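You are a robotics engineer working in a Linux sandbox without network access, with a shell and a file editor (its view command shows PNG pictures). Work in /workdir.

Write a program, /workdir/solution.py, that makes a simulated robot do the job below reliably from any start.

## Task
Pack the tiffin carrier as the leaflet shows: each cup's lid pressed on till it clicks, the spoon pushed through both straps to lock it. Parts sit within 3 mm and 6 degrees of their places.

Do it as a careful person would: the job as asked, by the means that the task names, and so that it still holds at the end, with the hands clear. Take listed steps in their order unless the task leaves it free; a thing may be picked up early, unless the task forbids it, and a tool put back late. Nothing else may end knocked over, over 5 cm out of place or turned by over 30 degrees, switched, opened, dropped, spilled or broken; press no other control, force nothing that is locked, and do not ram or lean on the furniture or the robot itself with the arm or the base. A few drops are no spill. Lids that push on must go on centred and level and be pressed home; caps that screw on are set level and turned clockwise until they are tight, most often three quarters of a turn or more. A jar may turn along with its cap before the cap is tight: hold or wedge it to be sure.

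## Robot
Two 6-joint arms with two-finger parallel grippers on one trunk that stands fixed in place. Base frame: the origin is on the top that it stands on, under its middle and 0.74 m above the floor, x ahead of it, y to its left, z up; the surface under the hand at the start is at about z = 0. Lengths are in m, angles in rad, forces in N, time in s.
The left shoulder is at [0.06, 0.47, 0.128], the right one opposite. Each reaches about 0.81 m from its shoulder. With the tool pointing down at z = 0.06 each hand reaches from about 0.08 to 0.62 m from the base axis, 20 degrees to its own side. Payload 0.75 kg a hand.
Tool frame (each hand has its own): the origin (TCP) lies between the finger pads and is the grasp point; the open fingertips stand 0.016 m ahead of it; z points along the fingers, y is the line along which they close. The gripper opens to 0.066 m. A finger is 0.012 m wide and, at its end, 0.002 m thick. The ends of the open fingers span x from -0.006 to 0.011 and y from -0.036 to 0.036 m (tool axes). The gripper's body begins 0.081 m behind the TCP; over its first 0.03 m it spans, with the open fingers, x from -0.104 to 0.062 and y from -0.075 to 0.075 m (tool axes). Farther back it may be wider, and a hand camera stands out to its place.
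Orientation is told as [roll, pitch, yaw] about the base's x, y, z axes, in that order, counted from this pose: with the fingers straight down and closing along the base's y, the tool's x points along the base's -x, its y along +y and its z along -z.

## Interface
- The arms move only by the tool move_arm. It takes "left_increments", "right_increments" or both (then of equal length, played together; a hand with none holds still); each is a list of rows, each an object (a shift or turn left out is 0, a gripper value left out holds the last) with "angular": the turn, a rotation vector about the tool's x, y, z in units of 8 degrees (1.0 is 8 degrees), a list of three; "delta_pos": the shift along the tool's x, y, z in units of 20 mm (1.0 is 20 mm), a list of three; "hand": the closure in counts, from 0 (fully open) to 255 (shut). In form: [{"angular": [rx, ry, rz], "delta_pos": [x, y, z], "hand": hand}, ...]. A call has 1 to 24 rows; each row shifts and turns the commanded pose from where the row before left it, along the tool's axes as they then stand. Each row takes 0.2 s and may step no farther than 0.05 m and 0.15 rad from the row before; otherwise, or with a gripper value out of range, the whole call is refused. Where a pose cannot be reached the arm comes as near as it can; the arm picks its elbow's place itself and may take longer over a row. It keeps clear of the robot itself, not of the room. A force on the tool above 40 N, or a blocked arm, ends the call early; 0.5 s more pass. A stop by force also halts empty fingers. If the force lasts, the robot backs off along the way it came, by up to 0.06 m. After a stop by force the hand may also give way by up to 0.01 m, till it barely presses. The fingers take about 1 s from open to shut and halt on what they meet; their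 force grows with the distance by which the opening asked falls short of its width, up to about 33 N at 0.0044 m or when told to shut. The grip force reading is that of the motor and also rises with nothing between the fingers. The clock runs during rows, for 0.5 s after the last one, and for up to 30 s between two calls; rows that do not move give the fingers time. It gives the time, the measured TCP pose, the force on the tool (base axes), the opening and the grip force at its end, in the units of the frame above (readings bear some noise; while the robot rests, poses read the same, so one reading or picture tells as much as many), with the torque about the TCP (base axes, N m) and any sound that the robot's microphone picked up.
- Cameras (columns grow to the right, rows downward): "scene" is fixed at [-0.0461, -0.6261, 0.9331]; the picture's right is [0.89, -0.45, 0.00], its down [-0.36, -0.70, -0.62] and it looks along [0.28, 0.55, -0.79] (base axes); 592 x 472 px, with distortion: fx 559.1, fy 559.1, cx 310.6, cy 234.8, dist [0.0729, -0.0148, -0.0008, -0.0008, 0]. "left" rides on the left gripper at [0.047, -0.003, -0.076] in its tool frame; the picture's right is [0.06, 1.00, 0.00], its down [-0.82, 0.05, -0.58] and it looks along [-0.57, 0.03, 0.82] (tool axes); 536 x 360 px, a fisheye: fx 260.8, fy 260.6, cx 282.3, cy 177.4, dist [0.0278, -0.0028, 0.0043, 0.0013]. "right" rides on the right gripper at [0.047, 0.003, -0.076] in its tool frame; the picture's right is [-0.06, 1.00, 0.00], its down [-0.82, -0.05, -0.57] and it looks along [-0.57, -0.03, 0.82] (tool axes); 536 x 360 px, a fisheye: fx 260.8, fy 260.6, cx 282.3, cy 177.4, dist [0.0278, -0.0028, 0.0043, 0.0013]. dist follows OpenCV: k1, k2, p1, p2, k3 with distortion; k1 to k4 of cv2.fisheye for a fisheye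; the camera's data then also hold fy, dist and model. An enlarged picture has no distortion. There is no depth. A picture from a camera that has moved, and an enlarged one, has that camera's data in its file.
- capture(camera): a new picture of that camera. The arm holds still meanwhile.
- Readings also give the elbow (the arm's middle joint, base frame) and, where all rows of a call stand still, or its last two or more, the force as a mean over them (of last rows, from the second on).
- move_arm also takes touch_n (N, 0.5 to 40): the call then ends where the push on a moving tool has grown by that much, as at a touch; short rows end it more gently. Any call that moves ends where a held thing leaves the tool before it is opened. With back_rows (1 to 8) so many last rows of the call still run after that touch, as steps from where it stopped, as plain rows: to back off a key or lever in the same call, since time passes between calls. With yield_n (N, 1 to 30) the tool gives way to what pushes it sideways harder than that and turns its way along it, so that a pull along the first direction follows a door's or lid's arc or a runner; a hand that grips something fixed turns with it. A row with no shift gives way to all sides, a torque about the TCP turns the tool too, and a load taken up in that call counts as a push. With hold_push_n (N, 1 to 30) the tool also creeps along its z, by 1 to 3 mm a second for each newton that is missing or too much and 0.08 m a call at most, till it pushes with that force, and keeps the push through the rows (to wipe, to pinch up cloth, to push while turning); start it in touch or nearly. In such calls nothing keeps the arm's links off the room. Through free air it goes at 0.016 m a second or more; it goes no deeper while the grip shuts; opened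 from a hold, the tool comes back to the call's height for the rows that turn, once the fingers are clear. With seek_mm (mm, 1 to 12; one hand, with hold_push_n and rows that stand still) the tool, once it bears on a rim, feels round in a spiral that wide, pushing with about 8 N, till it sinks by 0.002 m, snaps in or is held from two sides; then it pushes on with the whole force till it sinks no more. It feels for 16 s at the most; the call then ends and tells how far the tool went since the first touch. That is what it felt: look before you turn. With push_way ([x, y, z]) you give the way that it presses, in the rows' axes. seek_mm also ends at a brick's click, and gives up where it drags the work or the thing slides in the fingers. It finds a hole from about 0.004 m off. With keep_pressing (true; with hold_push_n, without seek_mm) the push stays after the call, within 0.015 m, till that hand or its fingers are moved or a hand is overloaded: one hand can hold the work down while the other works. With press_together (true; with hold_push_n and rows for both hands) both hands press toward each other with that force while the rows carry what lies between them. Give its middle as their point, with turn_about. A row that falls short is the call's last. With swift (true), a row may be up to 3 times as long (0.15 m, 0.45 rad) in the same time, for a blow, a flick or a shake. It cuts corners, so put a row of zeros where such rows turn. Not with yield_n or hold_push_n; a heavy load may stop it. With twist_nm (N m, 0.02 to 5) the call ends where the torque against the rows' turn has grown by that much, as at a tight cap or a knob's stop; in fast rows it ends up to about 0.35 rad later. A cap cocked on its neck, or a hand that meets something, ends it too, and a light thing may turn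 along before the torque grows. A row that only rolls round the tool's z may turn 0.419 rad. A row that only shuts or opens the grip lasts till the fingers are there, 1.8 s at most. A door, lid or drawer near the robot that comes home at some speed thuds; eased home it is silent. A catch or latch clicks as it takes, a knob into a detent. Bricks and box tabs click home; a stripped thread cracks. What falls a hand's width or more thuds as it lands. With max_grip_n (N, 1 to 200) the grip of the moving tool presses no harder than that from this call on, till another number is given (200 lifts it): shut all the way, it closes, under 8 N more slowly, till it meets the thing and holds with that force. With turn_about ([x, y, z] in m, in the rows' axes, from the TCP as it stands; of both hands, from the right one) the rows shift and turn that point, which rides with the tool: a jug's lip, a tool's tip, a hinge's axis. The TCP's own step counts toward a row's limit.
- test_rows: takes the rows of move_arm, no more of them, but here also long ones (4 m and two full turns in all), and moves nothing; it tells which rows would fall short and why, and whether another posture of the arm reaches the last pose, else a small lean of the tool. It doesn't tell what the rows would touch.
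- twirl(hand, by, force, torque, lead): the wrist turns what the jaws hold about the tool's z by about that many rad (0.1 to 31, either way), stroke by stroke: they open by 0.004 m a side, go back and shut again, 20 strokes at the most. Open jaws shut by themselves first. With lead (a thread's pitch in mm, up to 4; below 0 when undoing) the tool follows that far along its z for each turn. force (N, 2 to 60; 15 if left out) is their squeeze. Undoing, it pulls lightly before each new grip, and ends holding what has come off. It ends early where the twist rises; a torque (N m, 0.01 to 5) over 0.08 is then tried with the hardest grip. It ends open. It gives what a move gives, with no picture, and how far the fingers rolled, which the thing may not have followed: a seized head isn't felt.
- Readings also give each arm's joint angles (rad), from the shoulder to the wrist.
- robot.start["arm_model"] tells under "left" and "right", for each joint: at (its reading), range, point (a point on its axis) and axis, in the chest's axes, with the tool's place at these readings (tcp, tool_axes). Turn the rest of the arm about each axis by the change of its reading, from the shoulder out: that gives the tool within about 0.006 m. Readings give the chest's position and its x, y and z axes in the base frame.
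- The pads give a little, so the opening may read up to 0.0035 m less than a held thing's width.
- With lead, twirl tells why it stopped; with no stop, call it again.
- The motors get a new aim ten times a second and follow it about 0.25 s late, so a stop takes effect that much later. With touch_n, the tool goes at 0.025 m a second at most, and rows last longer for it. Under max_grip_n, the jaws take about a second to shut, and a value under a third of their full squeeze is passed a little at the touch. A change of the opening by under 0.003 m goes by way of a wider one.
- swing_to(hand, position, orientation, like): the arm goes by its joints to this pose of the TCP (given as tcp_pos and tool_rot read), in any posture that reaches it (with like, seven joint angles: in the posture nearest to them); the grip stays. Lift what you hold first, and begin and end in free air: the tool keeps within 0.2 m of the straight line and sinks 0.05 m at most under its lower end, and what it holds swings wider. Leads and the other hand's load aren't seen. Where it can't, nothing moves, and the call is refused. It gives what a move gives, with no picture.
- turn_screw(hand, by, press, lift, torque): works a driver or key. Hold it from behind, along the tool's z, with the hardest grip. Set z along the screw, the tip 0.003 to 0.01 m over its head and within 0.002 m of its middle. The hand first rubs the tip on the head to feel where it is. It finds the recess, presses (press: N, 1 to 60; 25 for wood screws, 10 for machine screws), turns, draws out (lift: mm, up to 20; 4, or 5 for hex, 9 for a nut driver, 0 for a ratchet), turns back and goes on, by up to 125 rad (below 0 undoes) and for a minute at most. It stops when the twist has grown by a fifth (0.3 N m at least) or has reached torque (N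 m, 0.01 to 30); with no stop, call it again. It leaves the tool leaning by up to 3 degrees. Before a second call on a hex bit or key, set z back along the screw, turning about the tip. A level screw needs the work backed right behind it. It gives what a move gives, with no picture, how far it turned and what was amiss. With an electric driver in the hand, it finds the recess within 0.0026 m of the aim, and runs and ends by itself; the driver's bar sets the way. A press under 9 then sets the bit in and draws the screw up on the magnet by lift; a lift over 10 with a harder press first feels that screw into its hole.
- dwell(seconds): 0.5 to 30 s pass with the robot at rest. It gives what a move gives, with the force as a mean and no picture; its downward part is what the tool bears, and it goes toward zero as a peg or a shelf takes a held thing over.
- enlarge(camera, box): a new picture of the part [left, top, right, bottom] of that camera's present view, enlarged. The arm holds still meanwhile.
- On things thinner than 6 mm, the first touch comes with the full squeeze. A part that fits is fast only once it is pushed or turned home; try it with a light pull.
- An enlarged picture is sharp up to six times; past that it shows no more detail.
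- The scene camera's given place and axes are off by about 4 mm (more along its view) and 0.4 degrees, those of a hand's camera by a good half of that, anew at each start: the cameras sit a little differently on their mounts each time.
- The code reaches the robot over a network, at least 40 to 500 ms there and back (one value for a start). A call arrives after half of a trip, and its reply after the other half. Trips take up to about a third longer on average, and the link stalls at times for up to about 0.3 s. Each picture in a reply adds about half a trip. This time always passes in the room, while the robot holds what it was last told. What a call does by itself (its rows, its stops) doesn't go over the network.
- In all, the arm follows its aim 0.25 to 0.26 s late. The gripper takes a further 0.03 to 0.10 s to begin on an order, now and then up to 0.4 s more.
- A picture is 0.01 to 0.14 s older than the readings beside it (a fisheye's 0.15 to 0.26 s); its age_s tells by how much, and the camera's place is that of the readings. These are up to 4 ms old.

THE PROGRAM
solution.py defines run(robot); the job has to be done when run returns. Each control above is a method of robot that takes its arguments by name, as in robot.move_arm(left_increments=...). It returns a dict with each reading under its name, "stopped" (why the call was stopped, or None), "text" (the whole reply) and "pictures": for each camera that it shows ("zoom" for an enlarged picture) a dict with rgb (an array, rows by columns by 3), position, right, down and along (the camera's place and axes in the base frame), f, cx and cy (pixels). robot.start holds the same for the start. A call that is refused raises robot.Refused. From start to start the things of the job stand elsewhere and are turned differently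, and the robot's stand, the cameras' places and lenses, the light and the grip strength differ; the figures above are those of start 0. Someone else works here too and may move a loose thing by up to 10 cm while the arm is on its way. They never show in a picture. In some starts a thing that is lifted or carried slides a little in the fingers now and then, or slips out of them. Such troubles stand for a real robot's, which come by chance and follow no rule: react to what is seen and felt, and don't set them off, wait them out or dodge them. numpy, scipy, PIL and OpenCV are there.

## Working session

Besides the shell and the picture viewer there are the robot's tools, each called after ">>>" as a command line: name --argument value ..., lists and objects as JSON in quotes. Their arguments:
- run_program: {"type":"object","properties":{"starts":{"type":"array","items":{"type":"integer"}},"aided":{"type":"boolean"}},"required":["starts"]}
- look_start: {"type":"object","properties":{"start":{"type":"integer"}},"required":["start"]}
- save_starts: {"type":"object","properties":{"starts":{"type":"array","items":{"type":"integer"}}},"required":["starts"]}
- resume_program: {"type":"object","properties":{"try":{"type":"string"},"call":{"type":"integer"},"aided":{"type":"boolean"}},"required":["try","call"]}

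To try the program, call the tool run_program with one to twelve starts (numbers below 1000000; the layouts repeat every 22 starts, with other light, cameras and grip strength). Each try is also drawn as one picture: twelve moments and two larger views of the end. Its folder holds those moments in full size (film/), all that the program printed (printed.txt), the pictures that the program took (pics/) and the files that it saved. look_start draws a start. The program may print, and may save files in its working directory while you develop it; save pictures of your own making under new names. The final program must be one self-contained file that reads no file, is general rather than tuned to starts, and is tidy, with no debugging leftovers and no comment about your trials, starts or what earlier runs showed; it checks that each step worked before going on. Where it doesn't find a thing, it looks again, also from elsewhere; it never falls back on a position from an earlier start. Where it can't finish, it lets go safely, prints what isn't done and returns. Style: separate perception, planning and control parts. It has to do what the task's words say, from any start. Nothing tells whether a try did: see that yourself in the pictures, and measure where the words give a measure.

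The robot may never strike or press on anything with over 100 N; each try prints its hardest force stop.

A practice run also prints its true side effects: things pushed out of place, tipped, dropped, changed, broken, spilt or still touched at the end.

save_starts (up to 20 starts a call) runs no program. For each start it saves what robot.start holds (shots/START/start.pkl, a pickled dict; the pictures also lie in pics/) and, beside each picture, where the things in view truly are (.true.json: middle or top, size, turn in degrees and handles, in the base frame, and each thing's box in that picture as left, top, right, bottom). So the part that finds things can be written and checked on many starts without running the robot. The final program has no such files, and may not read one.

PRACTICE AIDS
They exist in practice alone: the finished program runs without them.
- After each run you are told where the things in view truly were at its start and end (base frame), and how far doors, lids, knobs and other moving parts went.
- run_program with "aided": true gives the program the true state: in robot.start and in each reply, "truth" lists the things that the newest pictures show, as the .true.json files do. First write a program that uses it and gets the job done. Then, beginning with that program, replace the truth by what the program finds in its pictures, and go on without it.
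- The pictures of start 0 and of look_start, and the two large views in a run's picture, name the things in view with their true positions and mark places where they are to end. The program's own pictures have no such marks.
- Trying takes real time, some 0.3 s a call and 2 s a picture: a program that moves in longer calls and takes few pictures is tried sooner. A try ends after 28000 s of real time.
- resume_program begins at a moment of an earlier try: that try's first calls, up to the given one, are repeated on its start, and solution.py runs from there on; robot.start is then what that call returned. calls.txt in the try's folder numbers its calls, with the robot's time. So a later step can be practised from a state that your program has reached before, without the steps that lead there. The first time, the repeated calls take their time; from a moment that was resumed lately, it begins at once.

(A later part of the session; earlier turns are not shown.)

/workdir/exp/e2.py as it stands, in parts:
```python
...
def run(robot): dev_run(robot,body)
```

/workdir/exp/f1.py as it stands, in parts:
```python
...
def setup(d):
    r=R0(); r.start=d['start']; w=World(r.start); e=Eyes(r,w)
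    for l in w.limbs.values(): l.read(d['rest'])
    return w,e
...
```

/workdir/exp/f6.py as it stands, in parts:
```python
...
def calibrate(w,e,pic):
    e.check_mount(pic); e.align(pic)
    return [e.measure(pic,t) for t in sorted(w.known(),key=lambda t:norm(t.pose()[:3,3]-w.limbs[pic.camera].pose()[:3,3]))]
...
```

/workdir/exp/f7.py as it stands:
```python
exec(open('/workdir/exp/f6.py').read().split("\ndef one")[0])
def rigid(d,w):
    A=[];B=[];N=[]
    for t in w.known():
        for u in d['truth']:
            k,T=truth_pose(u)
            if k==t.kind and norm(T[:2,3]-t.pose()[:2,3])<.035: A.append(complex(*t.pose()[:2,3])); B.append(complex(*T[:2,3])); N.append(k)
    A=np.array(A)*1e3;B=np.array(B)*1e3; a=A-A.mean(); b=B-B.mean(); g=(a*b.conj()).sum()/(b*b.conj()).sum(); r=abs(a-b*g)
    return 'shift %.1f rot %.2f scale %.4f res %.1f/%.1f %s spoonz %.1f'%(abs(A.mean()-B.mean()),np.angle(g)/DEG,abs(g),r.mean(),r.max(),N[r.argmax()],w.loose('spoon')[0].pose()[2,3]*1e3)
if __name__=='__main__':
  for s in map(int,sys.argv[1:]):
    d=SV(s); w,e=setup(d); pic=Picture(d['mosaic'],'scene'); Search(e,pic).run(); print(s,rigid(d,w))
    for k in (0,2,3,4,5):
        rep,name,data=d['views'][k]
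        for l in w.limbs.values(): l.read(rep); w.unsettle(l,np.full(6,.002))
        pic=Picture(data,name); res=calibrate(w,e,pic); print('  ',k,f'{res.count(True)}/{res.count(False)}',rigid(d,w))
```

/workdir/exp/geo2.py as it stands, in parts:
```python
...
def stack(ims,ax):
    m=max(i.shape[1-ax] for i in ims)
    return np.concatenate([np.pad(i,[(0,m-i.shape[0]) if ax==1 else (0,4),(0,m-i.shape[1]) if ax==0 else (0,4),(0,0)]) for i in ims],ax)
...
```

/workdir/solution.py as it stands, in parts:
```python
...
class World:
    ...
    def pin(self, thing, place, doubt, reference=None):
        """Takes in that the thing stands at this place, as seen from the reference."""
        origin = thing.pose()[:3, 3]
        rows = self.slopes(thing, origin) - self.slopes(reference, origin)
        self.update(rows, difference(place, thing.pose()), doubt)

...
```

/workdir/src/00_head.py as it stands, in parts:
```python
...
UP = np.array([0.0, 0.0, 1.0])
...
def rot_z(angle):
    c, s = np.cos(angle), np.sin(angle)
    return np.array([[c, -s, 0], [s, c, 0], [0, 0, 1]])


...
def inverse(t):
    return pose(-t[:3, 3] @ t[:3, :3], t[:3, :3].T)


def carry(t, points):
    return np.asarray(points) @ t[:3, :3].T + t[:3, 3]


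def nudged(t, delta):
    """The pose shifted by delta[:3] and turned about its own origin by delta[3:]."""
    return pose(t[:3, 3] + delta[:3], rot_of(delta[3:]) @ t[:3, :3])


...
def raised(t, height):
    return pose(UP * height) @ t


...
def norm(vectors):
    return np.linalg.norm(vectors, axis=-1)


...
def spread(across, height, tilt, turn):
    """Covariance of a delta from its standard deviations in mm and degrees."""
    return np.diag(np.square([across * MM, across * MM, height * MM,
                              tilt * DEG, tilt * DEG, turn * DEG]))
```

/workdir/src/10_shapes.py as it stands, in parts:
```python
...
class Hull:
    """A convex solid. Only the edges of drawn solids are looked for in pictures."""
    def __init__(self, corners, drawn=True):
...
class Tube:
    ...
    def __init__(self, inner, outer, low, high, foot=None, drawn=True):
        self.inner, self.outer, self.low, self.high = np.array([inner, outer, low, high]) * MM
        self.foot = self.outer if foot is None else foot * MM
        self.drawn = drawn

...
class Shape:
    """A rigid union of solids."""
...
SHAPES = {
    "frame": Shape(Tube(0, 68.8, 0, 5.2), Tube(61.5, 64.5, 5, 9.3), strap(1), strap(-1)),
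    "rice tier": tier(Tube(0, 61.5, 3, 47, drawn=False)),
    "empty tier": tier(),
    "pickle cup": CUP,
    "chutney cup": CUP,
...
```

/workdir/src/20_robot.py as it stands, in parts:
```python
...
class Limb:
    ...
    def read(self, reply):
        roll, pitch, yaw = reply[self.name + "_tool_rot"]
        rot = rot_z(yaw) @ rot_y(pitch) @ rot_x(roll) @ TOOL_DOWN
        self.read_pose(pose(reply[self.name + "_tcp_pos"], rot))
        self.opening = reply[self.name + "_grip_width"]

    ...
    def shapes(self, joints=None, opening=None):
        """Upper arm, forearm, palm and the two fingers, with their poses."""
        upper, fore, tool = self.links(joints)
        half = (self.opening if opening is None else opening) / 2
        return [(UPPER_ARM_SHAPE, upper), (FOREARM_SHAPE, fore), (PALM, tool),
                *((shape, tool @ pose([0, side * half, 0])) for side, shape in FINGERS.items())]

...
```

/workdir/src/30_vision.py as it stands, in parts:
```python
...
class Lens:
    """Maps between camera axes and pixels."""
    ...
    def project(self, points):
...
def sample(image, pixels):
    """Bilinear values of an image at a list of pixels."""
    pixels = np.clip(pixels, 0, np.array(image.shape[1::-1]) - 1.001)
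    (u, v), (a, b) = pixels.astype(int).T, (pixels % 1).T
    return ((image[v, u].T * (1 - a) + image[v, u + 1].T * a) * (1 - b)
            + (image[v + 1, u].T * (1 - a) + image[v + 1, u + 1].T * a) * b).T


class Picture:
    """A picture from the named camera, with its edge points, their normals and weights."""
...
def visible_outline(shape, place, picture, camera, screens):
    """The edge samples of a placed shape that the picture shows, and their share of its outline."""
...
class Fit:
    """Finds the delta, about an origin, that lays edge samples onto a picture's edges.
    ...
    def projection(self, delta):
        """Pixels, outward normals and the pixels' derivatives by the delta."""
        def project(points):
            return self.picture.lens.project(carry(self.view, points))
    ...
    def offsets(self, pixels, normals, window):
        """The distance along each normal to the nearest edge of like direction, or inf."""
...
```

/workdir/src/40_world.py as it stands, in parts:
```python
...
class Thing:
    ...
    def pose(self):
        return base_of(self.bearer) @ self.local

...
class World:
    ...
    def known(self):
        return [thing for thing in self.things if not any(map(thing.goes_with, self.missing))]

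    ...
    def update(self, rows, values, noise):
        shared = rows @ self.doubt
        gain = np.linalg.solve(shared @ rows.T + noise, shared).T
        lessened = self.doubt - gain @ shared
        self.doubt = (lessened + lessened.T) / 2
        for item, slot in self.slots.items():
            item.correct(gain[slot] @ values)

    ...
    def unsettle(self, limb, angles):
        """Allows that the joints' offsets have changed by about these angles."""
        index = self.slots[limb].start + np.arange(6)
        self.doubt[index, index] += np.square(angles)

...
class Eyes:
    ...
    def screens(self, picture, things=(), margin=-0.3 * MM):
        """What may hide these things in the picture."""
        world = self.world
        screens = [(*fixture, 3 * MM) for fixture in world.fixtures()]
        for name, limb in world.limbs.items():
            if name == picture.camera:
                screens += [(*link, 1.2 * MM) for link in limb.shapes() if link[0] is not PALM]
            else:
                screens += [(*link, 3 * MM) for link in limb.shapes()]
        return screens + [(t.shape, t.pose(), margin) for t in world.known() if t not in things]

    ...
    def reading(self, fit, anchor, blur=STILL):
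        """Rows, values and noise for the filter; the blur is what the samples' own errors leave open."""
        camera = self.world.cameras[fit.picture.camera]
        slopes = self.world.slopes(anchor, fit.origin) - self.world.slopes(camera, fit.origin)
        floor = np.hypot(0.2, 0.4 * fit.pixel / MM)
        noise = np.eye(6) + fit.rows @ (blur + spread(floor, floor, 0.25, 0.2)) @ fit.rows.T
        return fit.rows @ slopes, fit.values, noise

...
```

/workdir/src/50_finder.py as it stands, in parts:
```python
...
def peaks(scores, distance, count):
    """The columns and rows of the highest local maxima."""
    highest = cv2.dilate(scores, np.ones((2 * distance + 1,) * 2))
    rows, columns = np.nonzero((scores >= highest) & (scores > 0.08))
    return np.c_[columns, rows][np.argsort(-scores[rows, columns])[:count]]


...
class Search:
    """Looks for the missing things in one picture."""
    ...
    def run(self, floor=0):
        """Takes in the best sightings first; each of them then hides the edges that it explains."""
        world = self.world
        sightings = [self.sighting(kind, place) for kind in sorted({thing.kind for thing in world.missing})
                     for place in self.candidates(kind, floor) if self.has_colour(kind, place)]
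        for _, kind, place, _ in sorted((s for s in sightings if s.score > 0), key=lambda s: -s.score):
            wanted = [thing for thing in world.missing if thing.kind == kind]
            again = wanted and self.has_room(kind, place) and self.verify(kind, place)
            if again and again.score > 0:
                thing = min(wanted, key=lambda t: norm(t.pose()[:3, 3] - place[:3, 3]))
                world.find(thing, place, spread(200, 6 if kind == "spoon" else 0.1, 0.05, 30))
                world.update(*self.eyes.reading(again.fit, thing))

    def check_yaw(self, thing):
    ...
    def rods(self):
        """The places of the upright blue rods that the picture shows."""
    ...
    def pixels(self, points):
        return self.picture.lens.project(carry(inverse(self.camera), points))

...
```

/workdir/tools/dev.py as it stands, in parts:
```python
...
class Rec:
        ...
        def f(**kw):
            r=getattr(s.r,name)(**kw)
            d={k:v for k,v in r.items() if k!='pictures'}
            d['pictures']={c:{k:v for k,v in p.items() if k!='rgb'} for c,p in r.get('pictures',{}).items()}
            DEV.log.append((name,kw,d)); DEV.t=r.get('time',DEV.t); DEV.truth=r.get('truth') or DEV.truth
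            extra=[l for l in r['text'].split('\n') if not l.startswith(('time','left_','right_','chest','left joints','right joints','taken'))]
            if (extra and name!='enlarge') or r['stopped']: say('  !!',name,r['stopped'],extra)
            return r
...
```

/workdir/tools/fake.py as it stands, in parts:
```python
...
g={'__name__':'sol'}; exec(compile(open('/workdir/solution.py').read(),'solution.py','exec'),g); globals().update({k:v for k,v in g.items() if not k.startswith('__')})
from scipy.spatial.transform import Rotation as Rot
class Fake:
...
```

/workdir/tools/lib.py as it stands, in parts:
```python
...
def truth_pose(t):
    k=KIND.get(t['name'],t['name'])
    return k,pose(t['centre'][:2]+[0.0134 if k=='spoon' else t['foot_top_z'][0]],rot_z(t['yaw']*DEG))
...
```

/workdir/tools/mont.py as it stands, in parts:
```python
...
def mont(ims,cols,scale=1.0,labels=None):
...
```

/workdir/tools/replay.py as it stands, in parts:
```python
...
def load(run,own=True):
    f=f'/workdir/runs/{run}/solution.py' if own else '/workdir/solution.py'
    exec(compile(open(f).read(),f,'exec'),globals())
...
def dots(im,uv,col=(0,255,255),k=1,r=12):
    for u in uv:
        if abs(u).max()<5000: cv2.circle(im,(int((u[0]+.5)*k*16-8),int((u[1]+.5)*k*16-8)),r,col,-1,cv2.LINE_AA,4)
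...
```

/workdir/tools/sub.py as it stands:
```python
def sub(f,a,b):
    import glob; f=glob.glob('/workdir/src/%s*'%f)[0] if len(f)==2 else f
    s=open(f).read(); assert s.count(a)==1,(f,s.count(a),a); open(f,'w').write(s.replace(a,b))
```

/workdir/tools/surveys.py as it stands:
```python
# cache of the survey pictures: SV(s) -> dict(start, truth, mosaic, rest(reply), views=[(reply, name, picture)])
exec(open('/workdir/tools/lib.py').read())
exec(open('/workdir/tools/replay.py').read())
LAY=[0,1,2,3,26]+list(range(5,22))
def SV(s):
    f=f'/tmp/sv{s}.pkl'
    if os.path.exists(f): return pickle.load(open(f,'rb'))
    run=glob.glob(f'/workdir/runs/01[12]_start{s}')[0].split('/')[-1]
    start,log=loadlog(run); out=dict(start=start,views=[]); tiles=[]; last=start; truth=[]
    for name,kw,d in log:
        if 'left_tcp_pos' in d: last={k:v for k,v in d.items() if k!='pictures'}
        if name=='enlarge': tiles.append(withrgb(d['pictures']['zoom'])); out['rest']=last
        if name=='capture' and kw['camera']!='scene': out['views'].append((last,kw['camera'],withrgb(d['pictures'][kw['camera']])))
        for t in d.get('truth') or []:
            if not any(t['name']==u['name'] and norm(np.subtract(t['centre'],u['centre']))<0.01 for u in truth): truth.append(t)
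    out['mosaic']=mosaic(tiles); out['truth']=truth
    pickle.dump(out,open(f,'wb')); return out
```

```bash
cd /workdir && python3 - <<'E'
exec(open('/workdir/tools/sub.py').read())
sub('50','''        world = self.world
        sightings''','''        world, readings = self.world, []
        sightings''')
sub('50','''                world.update(*self.eyes.reading(again.fit, thing))
''','''                readings.append(self.eyes.reading(again.fit, thing))
        if readings:
            rows, values, noises = zip(*readings)
            world.update(np.concatenate(rows), np.concatenate(values), block_diag(*noises))
''')
sub('00','from scipy.spatial','from scipy.linalg import block_diag\nfrom scipy.spatial')
E
export OMP_NUM_THREADS=1 OPENBLAS_NUM_THREADS=1; python3 exp/f7.py 3 14 > /tmp/a.txt & python3 exp/f7.py 0 21; wait; cat /tmp/a.txt
python3 - <<'E'
exec(open('/workdir/exp/f6.py').read().split("\ndef one")[0])
ims=[]
for s in (12,16):
    d=SV(s); w,e=setup(d); pic0=Picture(d['mosaic'],'scene'); Search(e,pic0).run()
    rep,name,data=d['views'][4]
    for l in w.limbs.values(): l.read(rep)
    pic=Picture(data,name); calibrate(w,e,pic); rods=Search(e,pic).rods()
    for p,k in ((pic0,1),(pic,2.2)):
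        S=Search(e,p); c0=S.pixels(rods[0][:3,3]+UP*.08); im=bgr(cv2.warpAffine(p.rgb,np.c_[np.eye(2)*k,250-c0*k],(500,500),flags=cv2.INTER_CUBIC))
        for r in rods: dots(im,(S.pixels(r[:3,3]+UP*np.arange(0,.201,.02)[:,None])-c0)*k+250,(0,0,255),r=30)
        ims.append(im)
cv2.imwrite('/workdir/v/a.png',mont(ims,4,1,list('abcd')))
E
```

```text
0 shift 3.0 rot 0.19 scale 1.0030 res 1.0/4.3 spoon spoonz 10.7
   0 6/0 shift 2.8 rot 0.13 scale 1.0034 res 0.9/4.1 spoon spoonz 10.8
   2 4/0 shift 2.1 rot 0.09 scale 1.0031 res 1.0/4.2 spoon spoonz 10.7
   3 12/0 shift 2.2 rot 0.04 scale 1.0035 res 0.9/4.0 spoon spoonz 10.7
   4 12/0 shift 2.0 rot 0.03 scale 1.0036 res 0.9/3.9 spoon spoonz 10.7
   5 8/0 shift 2.0 rot -0.01 scale 1.0035 res 0.9/3.4 spoon spoonz 11.3
21 shift 5.8 rot -0.02 scale 1.0001 res 0.9/4.3 spoon spoonz 9.7
   0 13/0 shift 6.1 rot 0.06 scale 0.9993 res 0.9/4.6 spoon spoonz 9.6
   2 6/0 shift 5.9 rot 0.11 scale 0.9997 res 1.0/4.7 spoon spoonz 9.7
   3 12/0 shift 6.2 rot 0.13 scale 0.9997 res 1.3/7.3 spoon spoonz 6.2
   4 12/0 shift 6.3 rot 0.14 scale 0.9999 res 1.3/7.5 spoon spoonz 6.2
   5 5/0 shift 6.3 rot 0.14 scale 0.9998 res 1.3/7.4 spoon spoonz 6.8
3 shift 4.5 rot 0.43 scale 1.0011 res 2.2/10.1 spoon spoonz 9.4
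   0 10/0 shift 4.6 rot 0.38 scale 1.0008 res 2.1/10.0 spoon spoonz 9.2
   2 6/0 shift 4.7 rot 0.35 scale 1.0013 res 2.1/9.7 spoon spoonz 9.3
   3 10/0 shift 4.5 rot 0.30 scale 1.0013 res 1.6/7.1 spoon spoonz 11.4
   4 11/0 shift 4.2 rot 0.26 scale 1.0014 res 1.6/7.0 spoon spoonz 11.4
   5 5/0 shift 4.3 rot 0.24 scale 1.0012 res 1.5/5.8 spoon spoonz 12.6
14 shift 9.9 rot 0.03 scale 0.9997 res 1.1/4.6 spoon spoonz 11.7
   0 10/0 shift 9.4 rot 0.02 scale 1.0004 res 0.9/3.9 spoon spoonz 12.1
   2 4/0 shift 8.7 rot 0.03 scale 0.9999 res 0.9/3.8 spoon spoonz 12.0
   3 14/0 shift 8.5 rot 0.00 scale 1.0005 res 0.9/3.3 spoon spoonz 12.3
   4 12/1 shift 8.4 rot -0.02 scale 1.0008 res 0.9/3.3 spoon spoonz 12.4
   5 7/0 shift 8.2 rot -0.08 scale 1.0006 res 0.9/2.9 spoon spoonz 12.4
```

View /workdir/v/a.png

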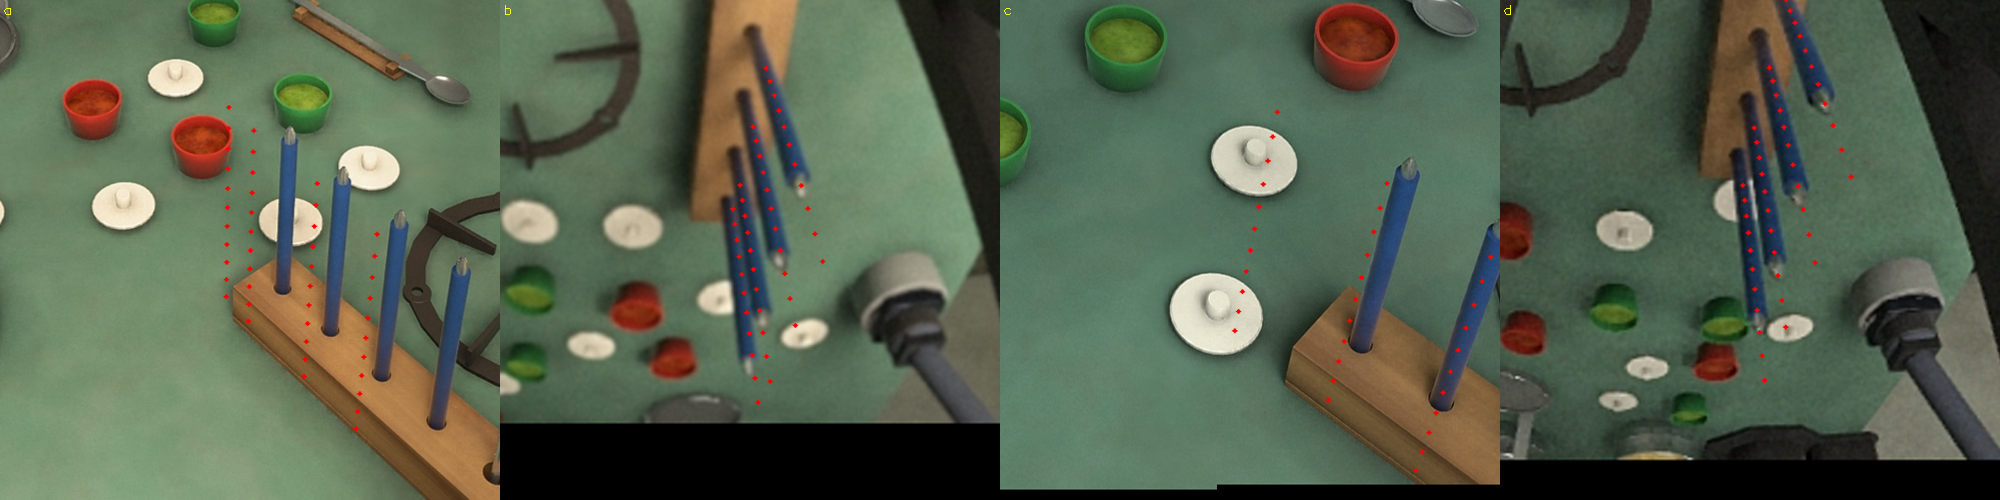

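```bash
cd /workdir && cat > exp/f8.py <<'E'
exec(open('/workdir/exp/f6.py').read().split("\ndef one")[0])
def one(s):
    d=SV(s); w,e=setup(d); pic=Picture(d['mosaic'],'scene'); w.missing=[t for t in w.missing if t.kind!='spoon']; Search(e,pic).run()
    for t in w.known():
        for u in d['truth']:
            k,T=truth_pose(u)
            if k==t.kind and norm(T[:2,3]-t.pose()[:2,3])<.035 and k!='spoon': w.pin(t,pose(T[:3,3],t.pose()[:3,:3]),spread(.5,1,1,30))
    out=[(d['mosaic'],w.cameras['scene'].pose(),[])]
    for k in (0,2,3,4,5):
        rep,name,data=d['views'][k]
        for l in w.limbs.values(): l.read(rep); w.unsettle(l,np.full(6,.002))
        pic=Picture(data,name); calibrate(w,e,pic); out.append((data,w.cameras[name].pose(),[(k,T) for k,(sh,T) in zip((-1,1),w.limbs[name].shapes()[3:])]))
    return out
if __name__=='__main__': pickle.dump(dict(zip(LAY,Pool(2).map(one,LAY,1))),open('/tmp/f8.pkl','wb'))
E
export OMP_NUM_THREADS=1 OPENBLAS_NUM_THREADS=1; python3 exp/f8.py
python3 - <<'E'
exec(open('/workdir/exp/f6.py').read().split("\ndef one")[0])
D=pickle.load(open('/tmp/f8.pkl','rb'))
# pens: voxels blue in both views
for s in (12,16,3,21,14):
    g=np.stack(np.meshgrid(np.arange(.15,.3,.002),np.arange(-.5,-.1,.002),np.arange(0,.25,.004),indexing='ij'),-1); ok=1
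    for data,cam,_ in (D[s][0],D[s][4]):
        r,gr,b=np.moveaxis(data['rgb']+4.,2,0); m=np.pad((b>1.12*gr)&(b>1.3*r),2).astype(np.float32)
        ok=ok*sample(m,Lens(data).project(carry(inverse(cam),g.reshape(-1,3)))+2).reshape(g.shape[:3])
    sc=ok.mean(2).astype(np.float32)
    print(s,[((g[v,u,0,:2]*1e3).round().tolist(),(np.flatnonzero(ok[v,u]>.5)[[0,-1]]*4).tolist()) for u,v in peaks(sc,10,4)])
# spoon: mean top-down picture in its own axes
acc=[]
for s in LAY:
    T=[truth_pose(t)[1] for t in SV(s)['truth'] if t['name']=='locking spoon'][0]
    data,cam,_=D[s][0]
    pic=Picture(data,'scene'); sm,_=visible_outline(SHAPES['spoon'],T,pic,cam,[]); f=Fit(pic,cam,sm,T[:3,3],spread(2,.01,.01,1)); print(s,(T[:3,:3].T@f.delta[:3]*1e3)[:2],end=' ')
    if s in (1,5,13,15):
        c0=Lens(data).project(carry(inverse(cam),carry(T,[[-.12,0,0],[.12,0,0]]))); a=np.arctan2(*(c0[1]-c0[0])[::-1]); k=1500/norm(c0[1]-c0[0]); M=k*rot_z(-a)[:2,:2]; t=np.array([800,150])-M@c0.mean(0)
        im=bgr(cv2.warpAffine(data['rgb'],np.c_[M,t],(1600,300),flags=cv2.INTER_CUBIC),1,1.3); dots(im,f.projection(f.delta)[0]@M.T+t,r=24); acc.append(im)
cv2.imwrite('/workdir/v/a.png',np.vstack(acc))
print([t for t in SV(0)['truth'] if t['name']=='locking spoon'])
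E
```

```text
12 [([214.0, -166.0], [52, 188]), ([214.0, -216.0], [72, 188]), ([214.0, -270.0], [84, 188]), ([214.0, -322.0], [96, 188])]
16 [([214.0, -218.0], [40, 188]), ([214.0, -270.0], [64, 192]), ([212.0, -320.0], [88, 188]), ([212.0, -370.0], [100, 184])]
3 [([212.0, -216.0], [52, 188]), ([212.0, -266.0], [76, 184]), ([210.0, -318.0], [84, 156])]
21 [([214.0, -164.0], [48, 184]), ([214.0, -222.0], [72, 192]), ([212.0, -274.0], [76, 192]), ([212.0, -324.0], [88, 188])]
14 [([214.0, -264.0], [52, 188]), ([212.0, -318.0], [72, 188]), ([212.0, -368.0], [84, 184]), ([222.0, -418.0], [172, 200])]
0 [-1.09  2.44] 1 [-2.28  0.3 ] 2 [-1.98  3.16] 3 [-2.89  4.31] 26 [-0.53  1.26] 5 [-1.93  0.84] 6 [-1.71  1.8 ] 7 [-1.8   2.48] 8 [-1.37  1.13] 9 [-2.61  2.82] 10 [-1.77  1.32] 11 [-2.02  2.54] 12 [-1.36  2.98] 13 [-1.22  1.62] 14 [-0.31  2.85] 15 [-0.51  1.7 ] 16 [-0.94  3.63] 17 [-1.8   1.13] 18 [-1.19  2.29] 19 [0.06 2.51] 20 [-1.03  1.04] 21 [-1.57  0.79] [{'name': 'locking spoon', 'centre': [0.5, -0.152, 0.013], 'size': [0.239, 0.031, 0.006], 'yaw': -90.0, 'tilt': 0, 'foot_top_z': [0.01, 0.017]}]
```

View /workdir/v/a.png

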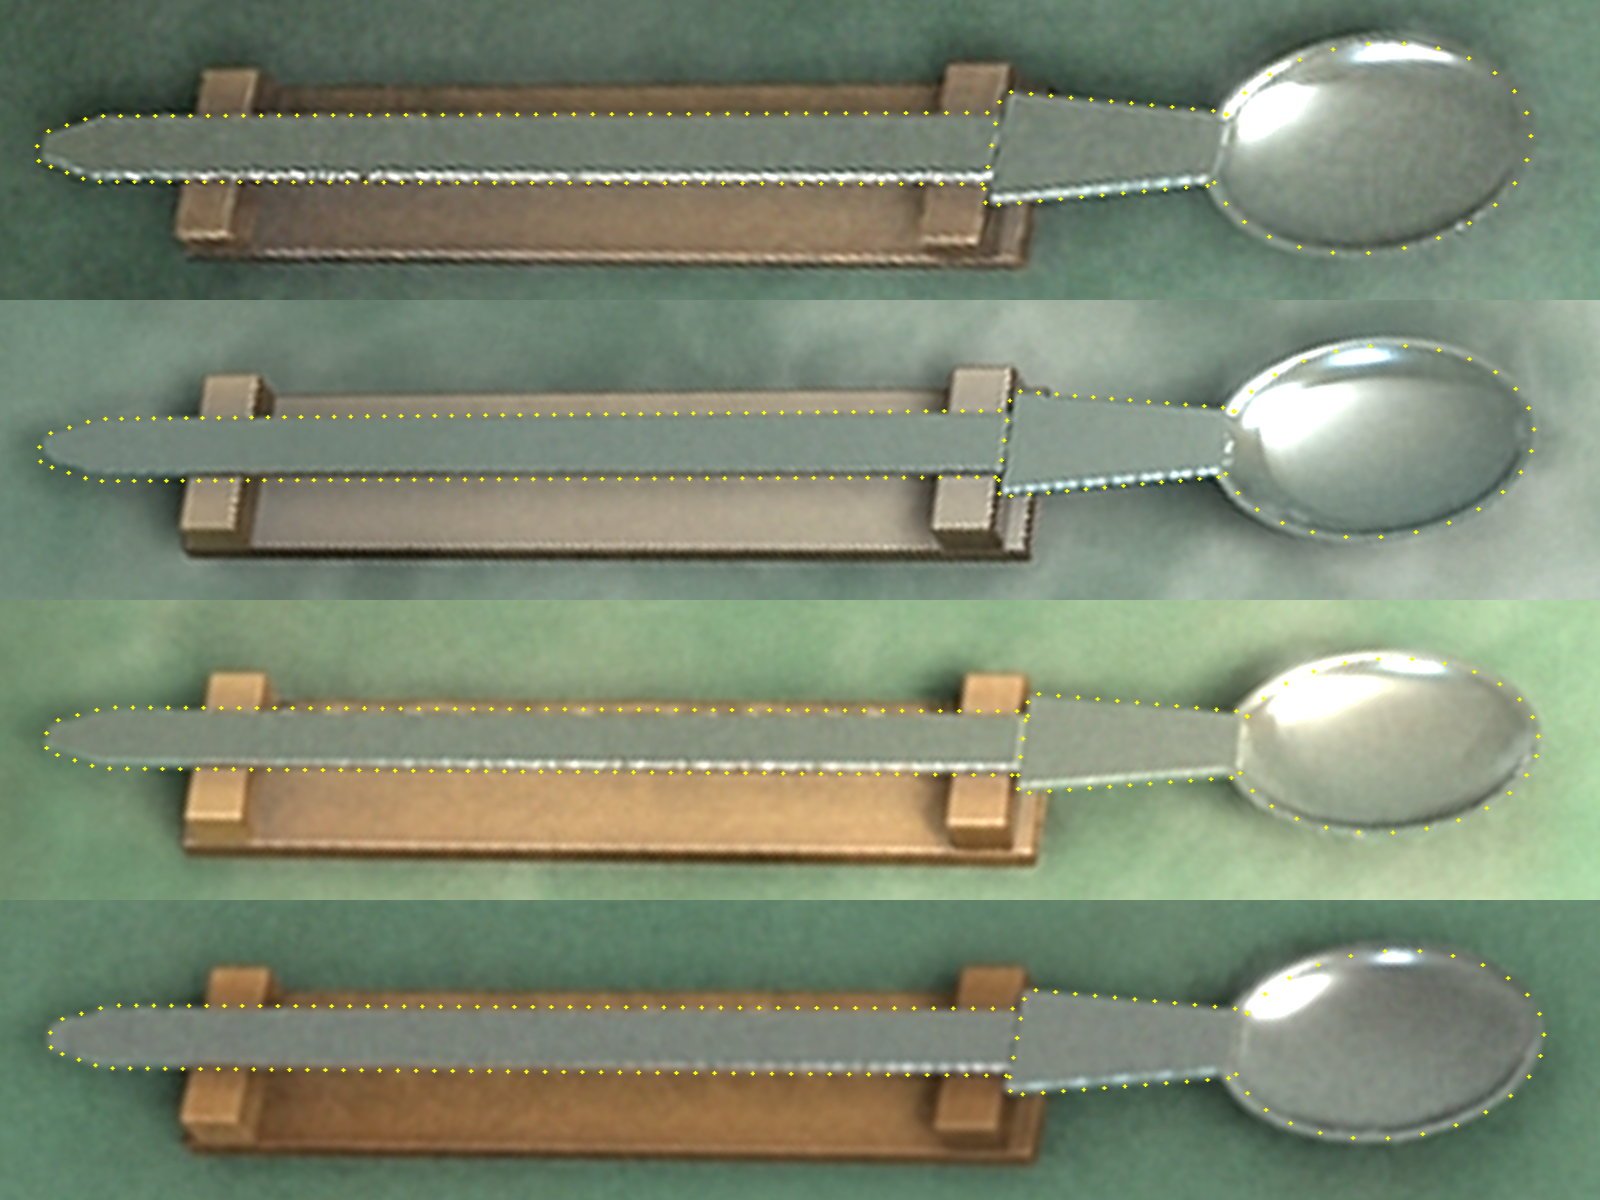

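```bash
cd /workdir && cat > exp/f9.py <<'E'
exec(open('/workdir/exp/f6.py').read().split("\ndef one")[0])
D=pickle.load(open('/tmp/f8.pkl','rb'))
def mk(p):
    def plate(pts,t=p['t']): return Hull([(x,sd*y,z) for x,y in pts for sd in (-1,1) for z in (-t,t)])
    ell=lambda k,n:[(p['c']+k*p['a']*np.cos(a),k*p['b']*np.sin(a)) for a in np.arange(n)*2*np.pi/n]
    bowl=Hull([(x,y,z) for k,z in ((1,p['bz']),(0.99,p['bz']-1),(0.7,-3.4),(0.25,-5.4)) for x,y in ell(k,28)])
    return Shape(plate([(p['x0'],p['w0']),(p['x1'],p['w1']),(p['x2'],p['w1'])]),plate([(p['x2'],p['w2']),(75,p['w3'])]),bowl)
p=dict(t=.9,x0=-119.5,w0=2,x1=-110,w1=5,x2=41,w2=8.3,w3=5,c=96.5,a=23,b=15.6,bz=.8)
data=[]
for s in LAY:
    T=raised([truth_pose(t)[1] for t in SV(s)['truth'] if t['name']=='locking spoon'][0],.0024)
    m,cam,_=D[s][0]; c=np.maximum(0,Lens(m).project(carry(inverse(cam),T[:3,3])).astype(int)-190)
    pic=Picture(dict(m,rgb=m['rgb'][c[1]:c[1]+380,c[0]:c[0]+380],cx=m['cx']-c[0],cy=m['cy']-c[1]),'scene')
    sm,_=visible_outline(mk(p),T,pic,cam,[]); dl=Fit(pic,cam,sm,T[:3,3],spread(2,.01,.01,1)).delta; data.append((pic,cam,nudged(T,dl),T[:3,:3].T@dl[:3]*1e3))
print(np.mean([d[3] for d in data],0))
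def score(p):
    sh=mk(p); q=[]
    for pic,cam,T,_ in data:
        sm,_=visible_outline(sh,T,pic,cam,[]); f=Fit.__new__(Fit); f.search=lambda:None; f.__init__(pic,cam,sm,T[:3,3],spread(2,.01,.01,1))
        px,n,_=f.projection(f.delta); o,st=f.offsets(px,n,2.0); q.append((np.exp(-(np.minimum(abs(o),9)/0.8)**2/2)*st).mean())
    return np.mean(q)
best=score(p); print(best)
for step in (.5,.25,.25):
    for k in p:
        for sg in (-1,1):
            q=dict(p,**{k:round(p[k]+sg*step,2)})
            v=score(q) if q['t']>.2 else 0
            if v>best: best,p=v,q; break
    print(round(best,3),p)
E
python3 exp/f9.py
```

```text
[-0.41  0.31  0.  ]
0.7937975837255302
0.839 {'t': 0.4, 'x0': -119.0, 'w0': 2, 'x1': -110, 'w1': 5, 'x2': 41, 'w2': 8.8, 'w3': 5, 'c': 96.5, 'a': 23.5, 'b': 16.1, 'bz': 0.8}
0.852 {'t': 0.4, 'x0': -118.75, 'w0': 1.75, 'x1': -109.75, 'w1': 5, 'x2': 41.25, 'w2': 8.8, 'w3': 5.25, 'c': 96.25, 'a': 23.75, 'b': 16.35, 'bz': 0.55}
0.853 {'t': 0.4, 'x0': -118.75, 'w0': 1.75, 'x1': -109.75, 'w1': 5, 'x2': 41.25, 'w2': 8.55, 'w3': 5.25, 'c': 96.25, 'a': 23.75, 'b': 16.35, 'bz': 0.55}
```

```bash
cd /workdir && for d in runs/011_* runs/012_start1[2-5]; do echo -n "$(stat -c %y $d/solution.py | cut -c12-19)-$(stat -c %y $d/log.pkl | cut -c12-19)-$(stat -c %y $d/film.png | cut -c12-19) "; done; echo; ls -la --time-style=full-iso runs/011_start5/pics/*.png | awk '{print substr($7,1,10)}' | tr '\n' ' '; echo; for d in runs/010_*; do echo "$(stat -c %y $d/solution.py | cut -c12-19)-$(stat -c %y $d/film.png | cut -c12-19) $(tail -1 $d/dev.txt) $(ls $d/pics/*.png | wc -l)"; done
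```

```text
22:59:15-23:00:16-00:00:00 22:59:01-23:00:01-00:00:00 22:58:40-22:59:40-00:00:00 22:57:01-22:58:21-00:00:00 22:58:44-22:59:41-00:00:00 22:57:34-22:58:41-00:00:00 22:59:07-23:00:02-00:00:00 22:58:00-22:59:04-00:00:00 22:58:18-22:59:18-00:00:00 22:59:43-23:00:40-00:00:00 22:57:01-22:58:22-00:00:00 22:56:58-22:58:10-00:00:00 23:03:06-23:04:02-00:00:00 23:02:37-23:03:35-00:00:00 23:01:27-23:02:34-00:00:00 23:01:27-23:02:29-00:00:00 
00:00:00.0 00:00:00.0 00:00:00.0 00:00:00.0 00:00:00.0 00:00:00.0 00:00:00.0 00:00:00.0 00:00:00.0 00:00:00.0 00:00:00.0 00:00:00.0 00:00:00.0 00:00:00.0 00:00:00.0 00:00:00.0 00:00:00.0 00:00:00.0 00:00:00.0 
22:35:28-00:00:00 328   510 cpu 18 91
22:35:31-00:00:00 202   282 cpu 10 60
22:35:32-00:00:00 333   471 cpu 16 91
22:35:32-00:00:00  27    38 cpu 1 17
```

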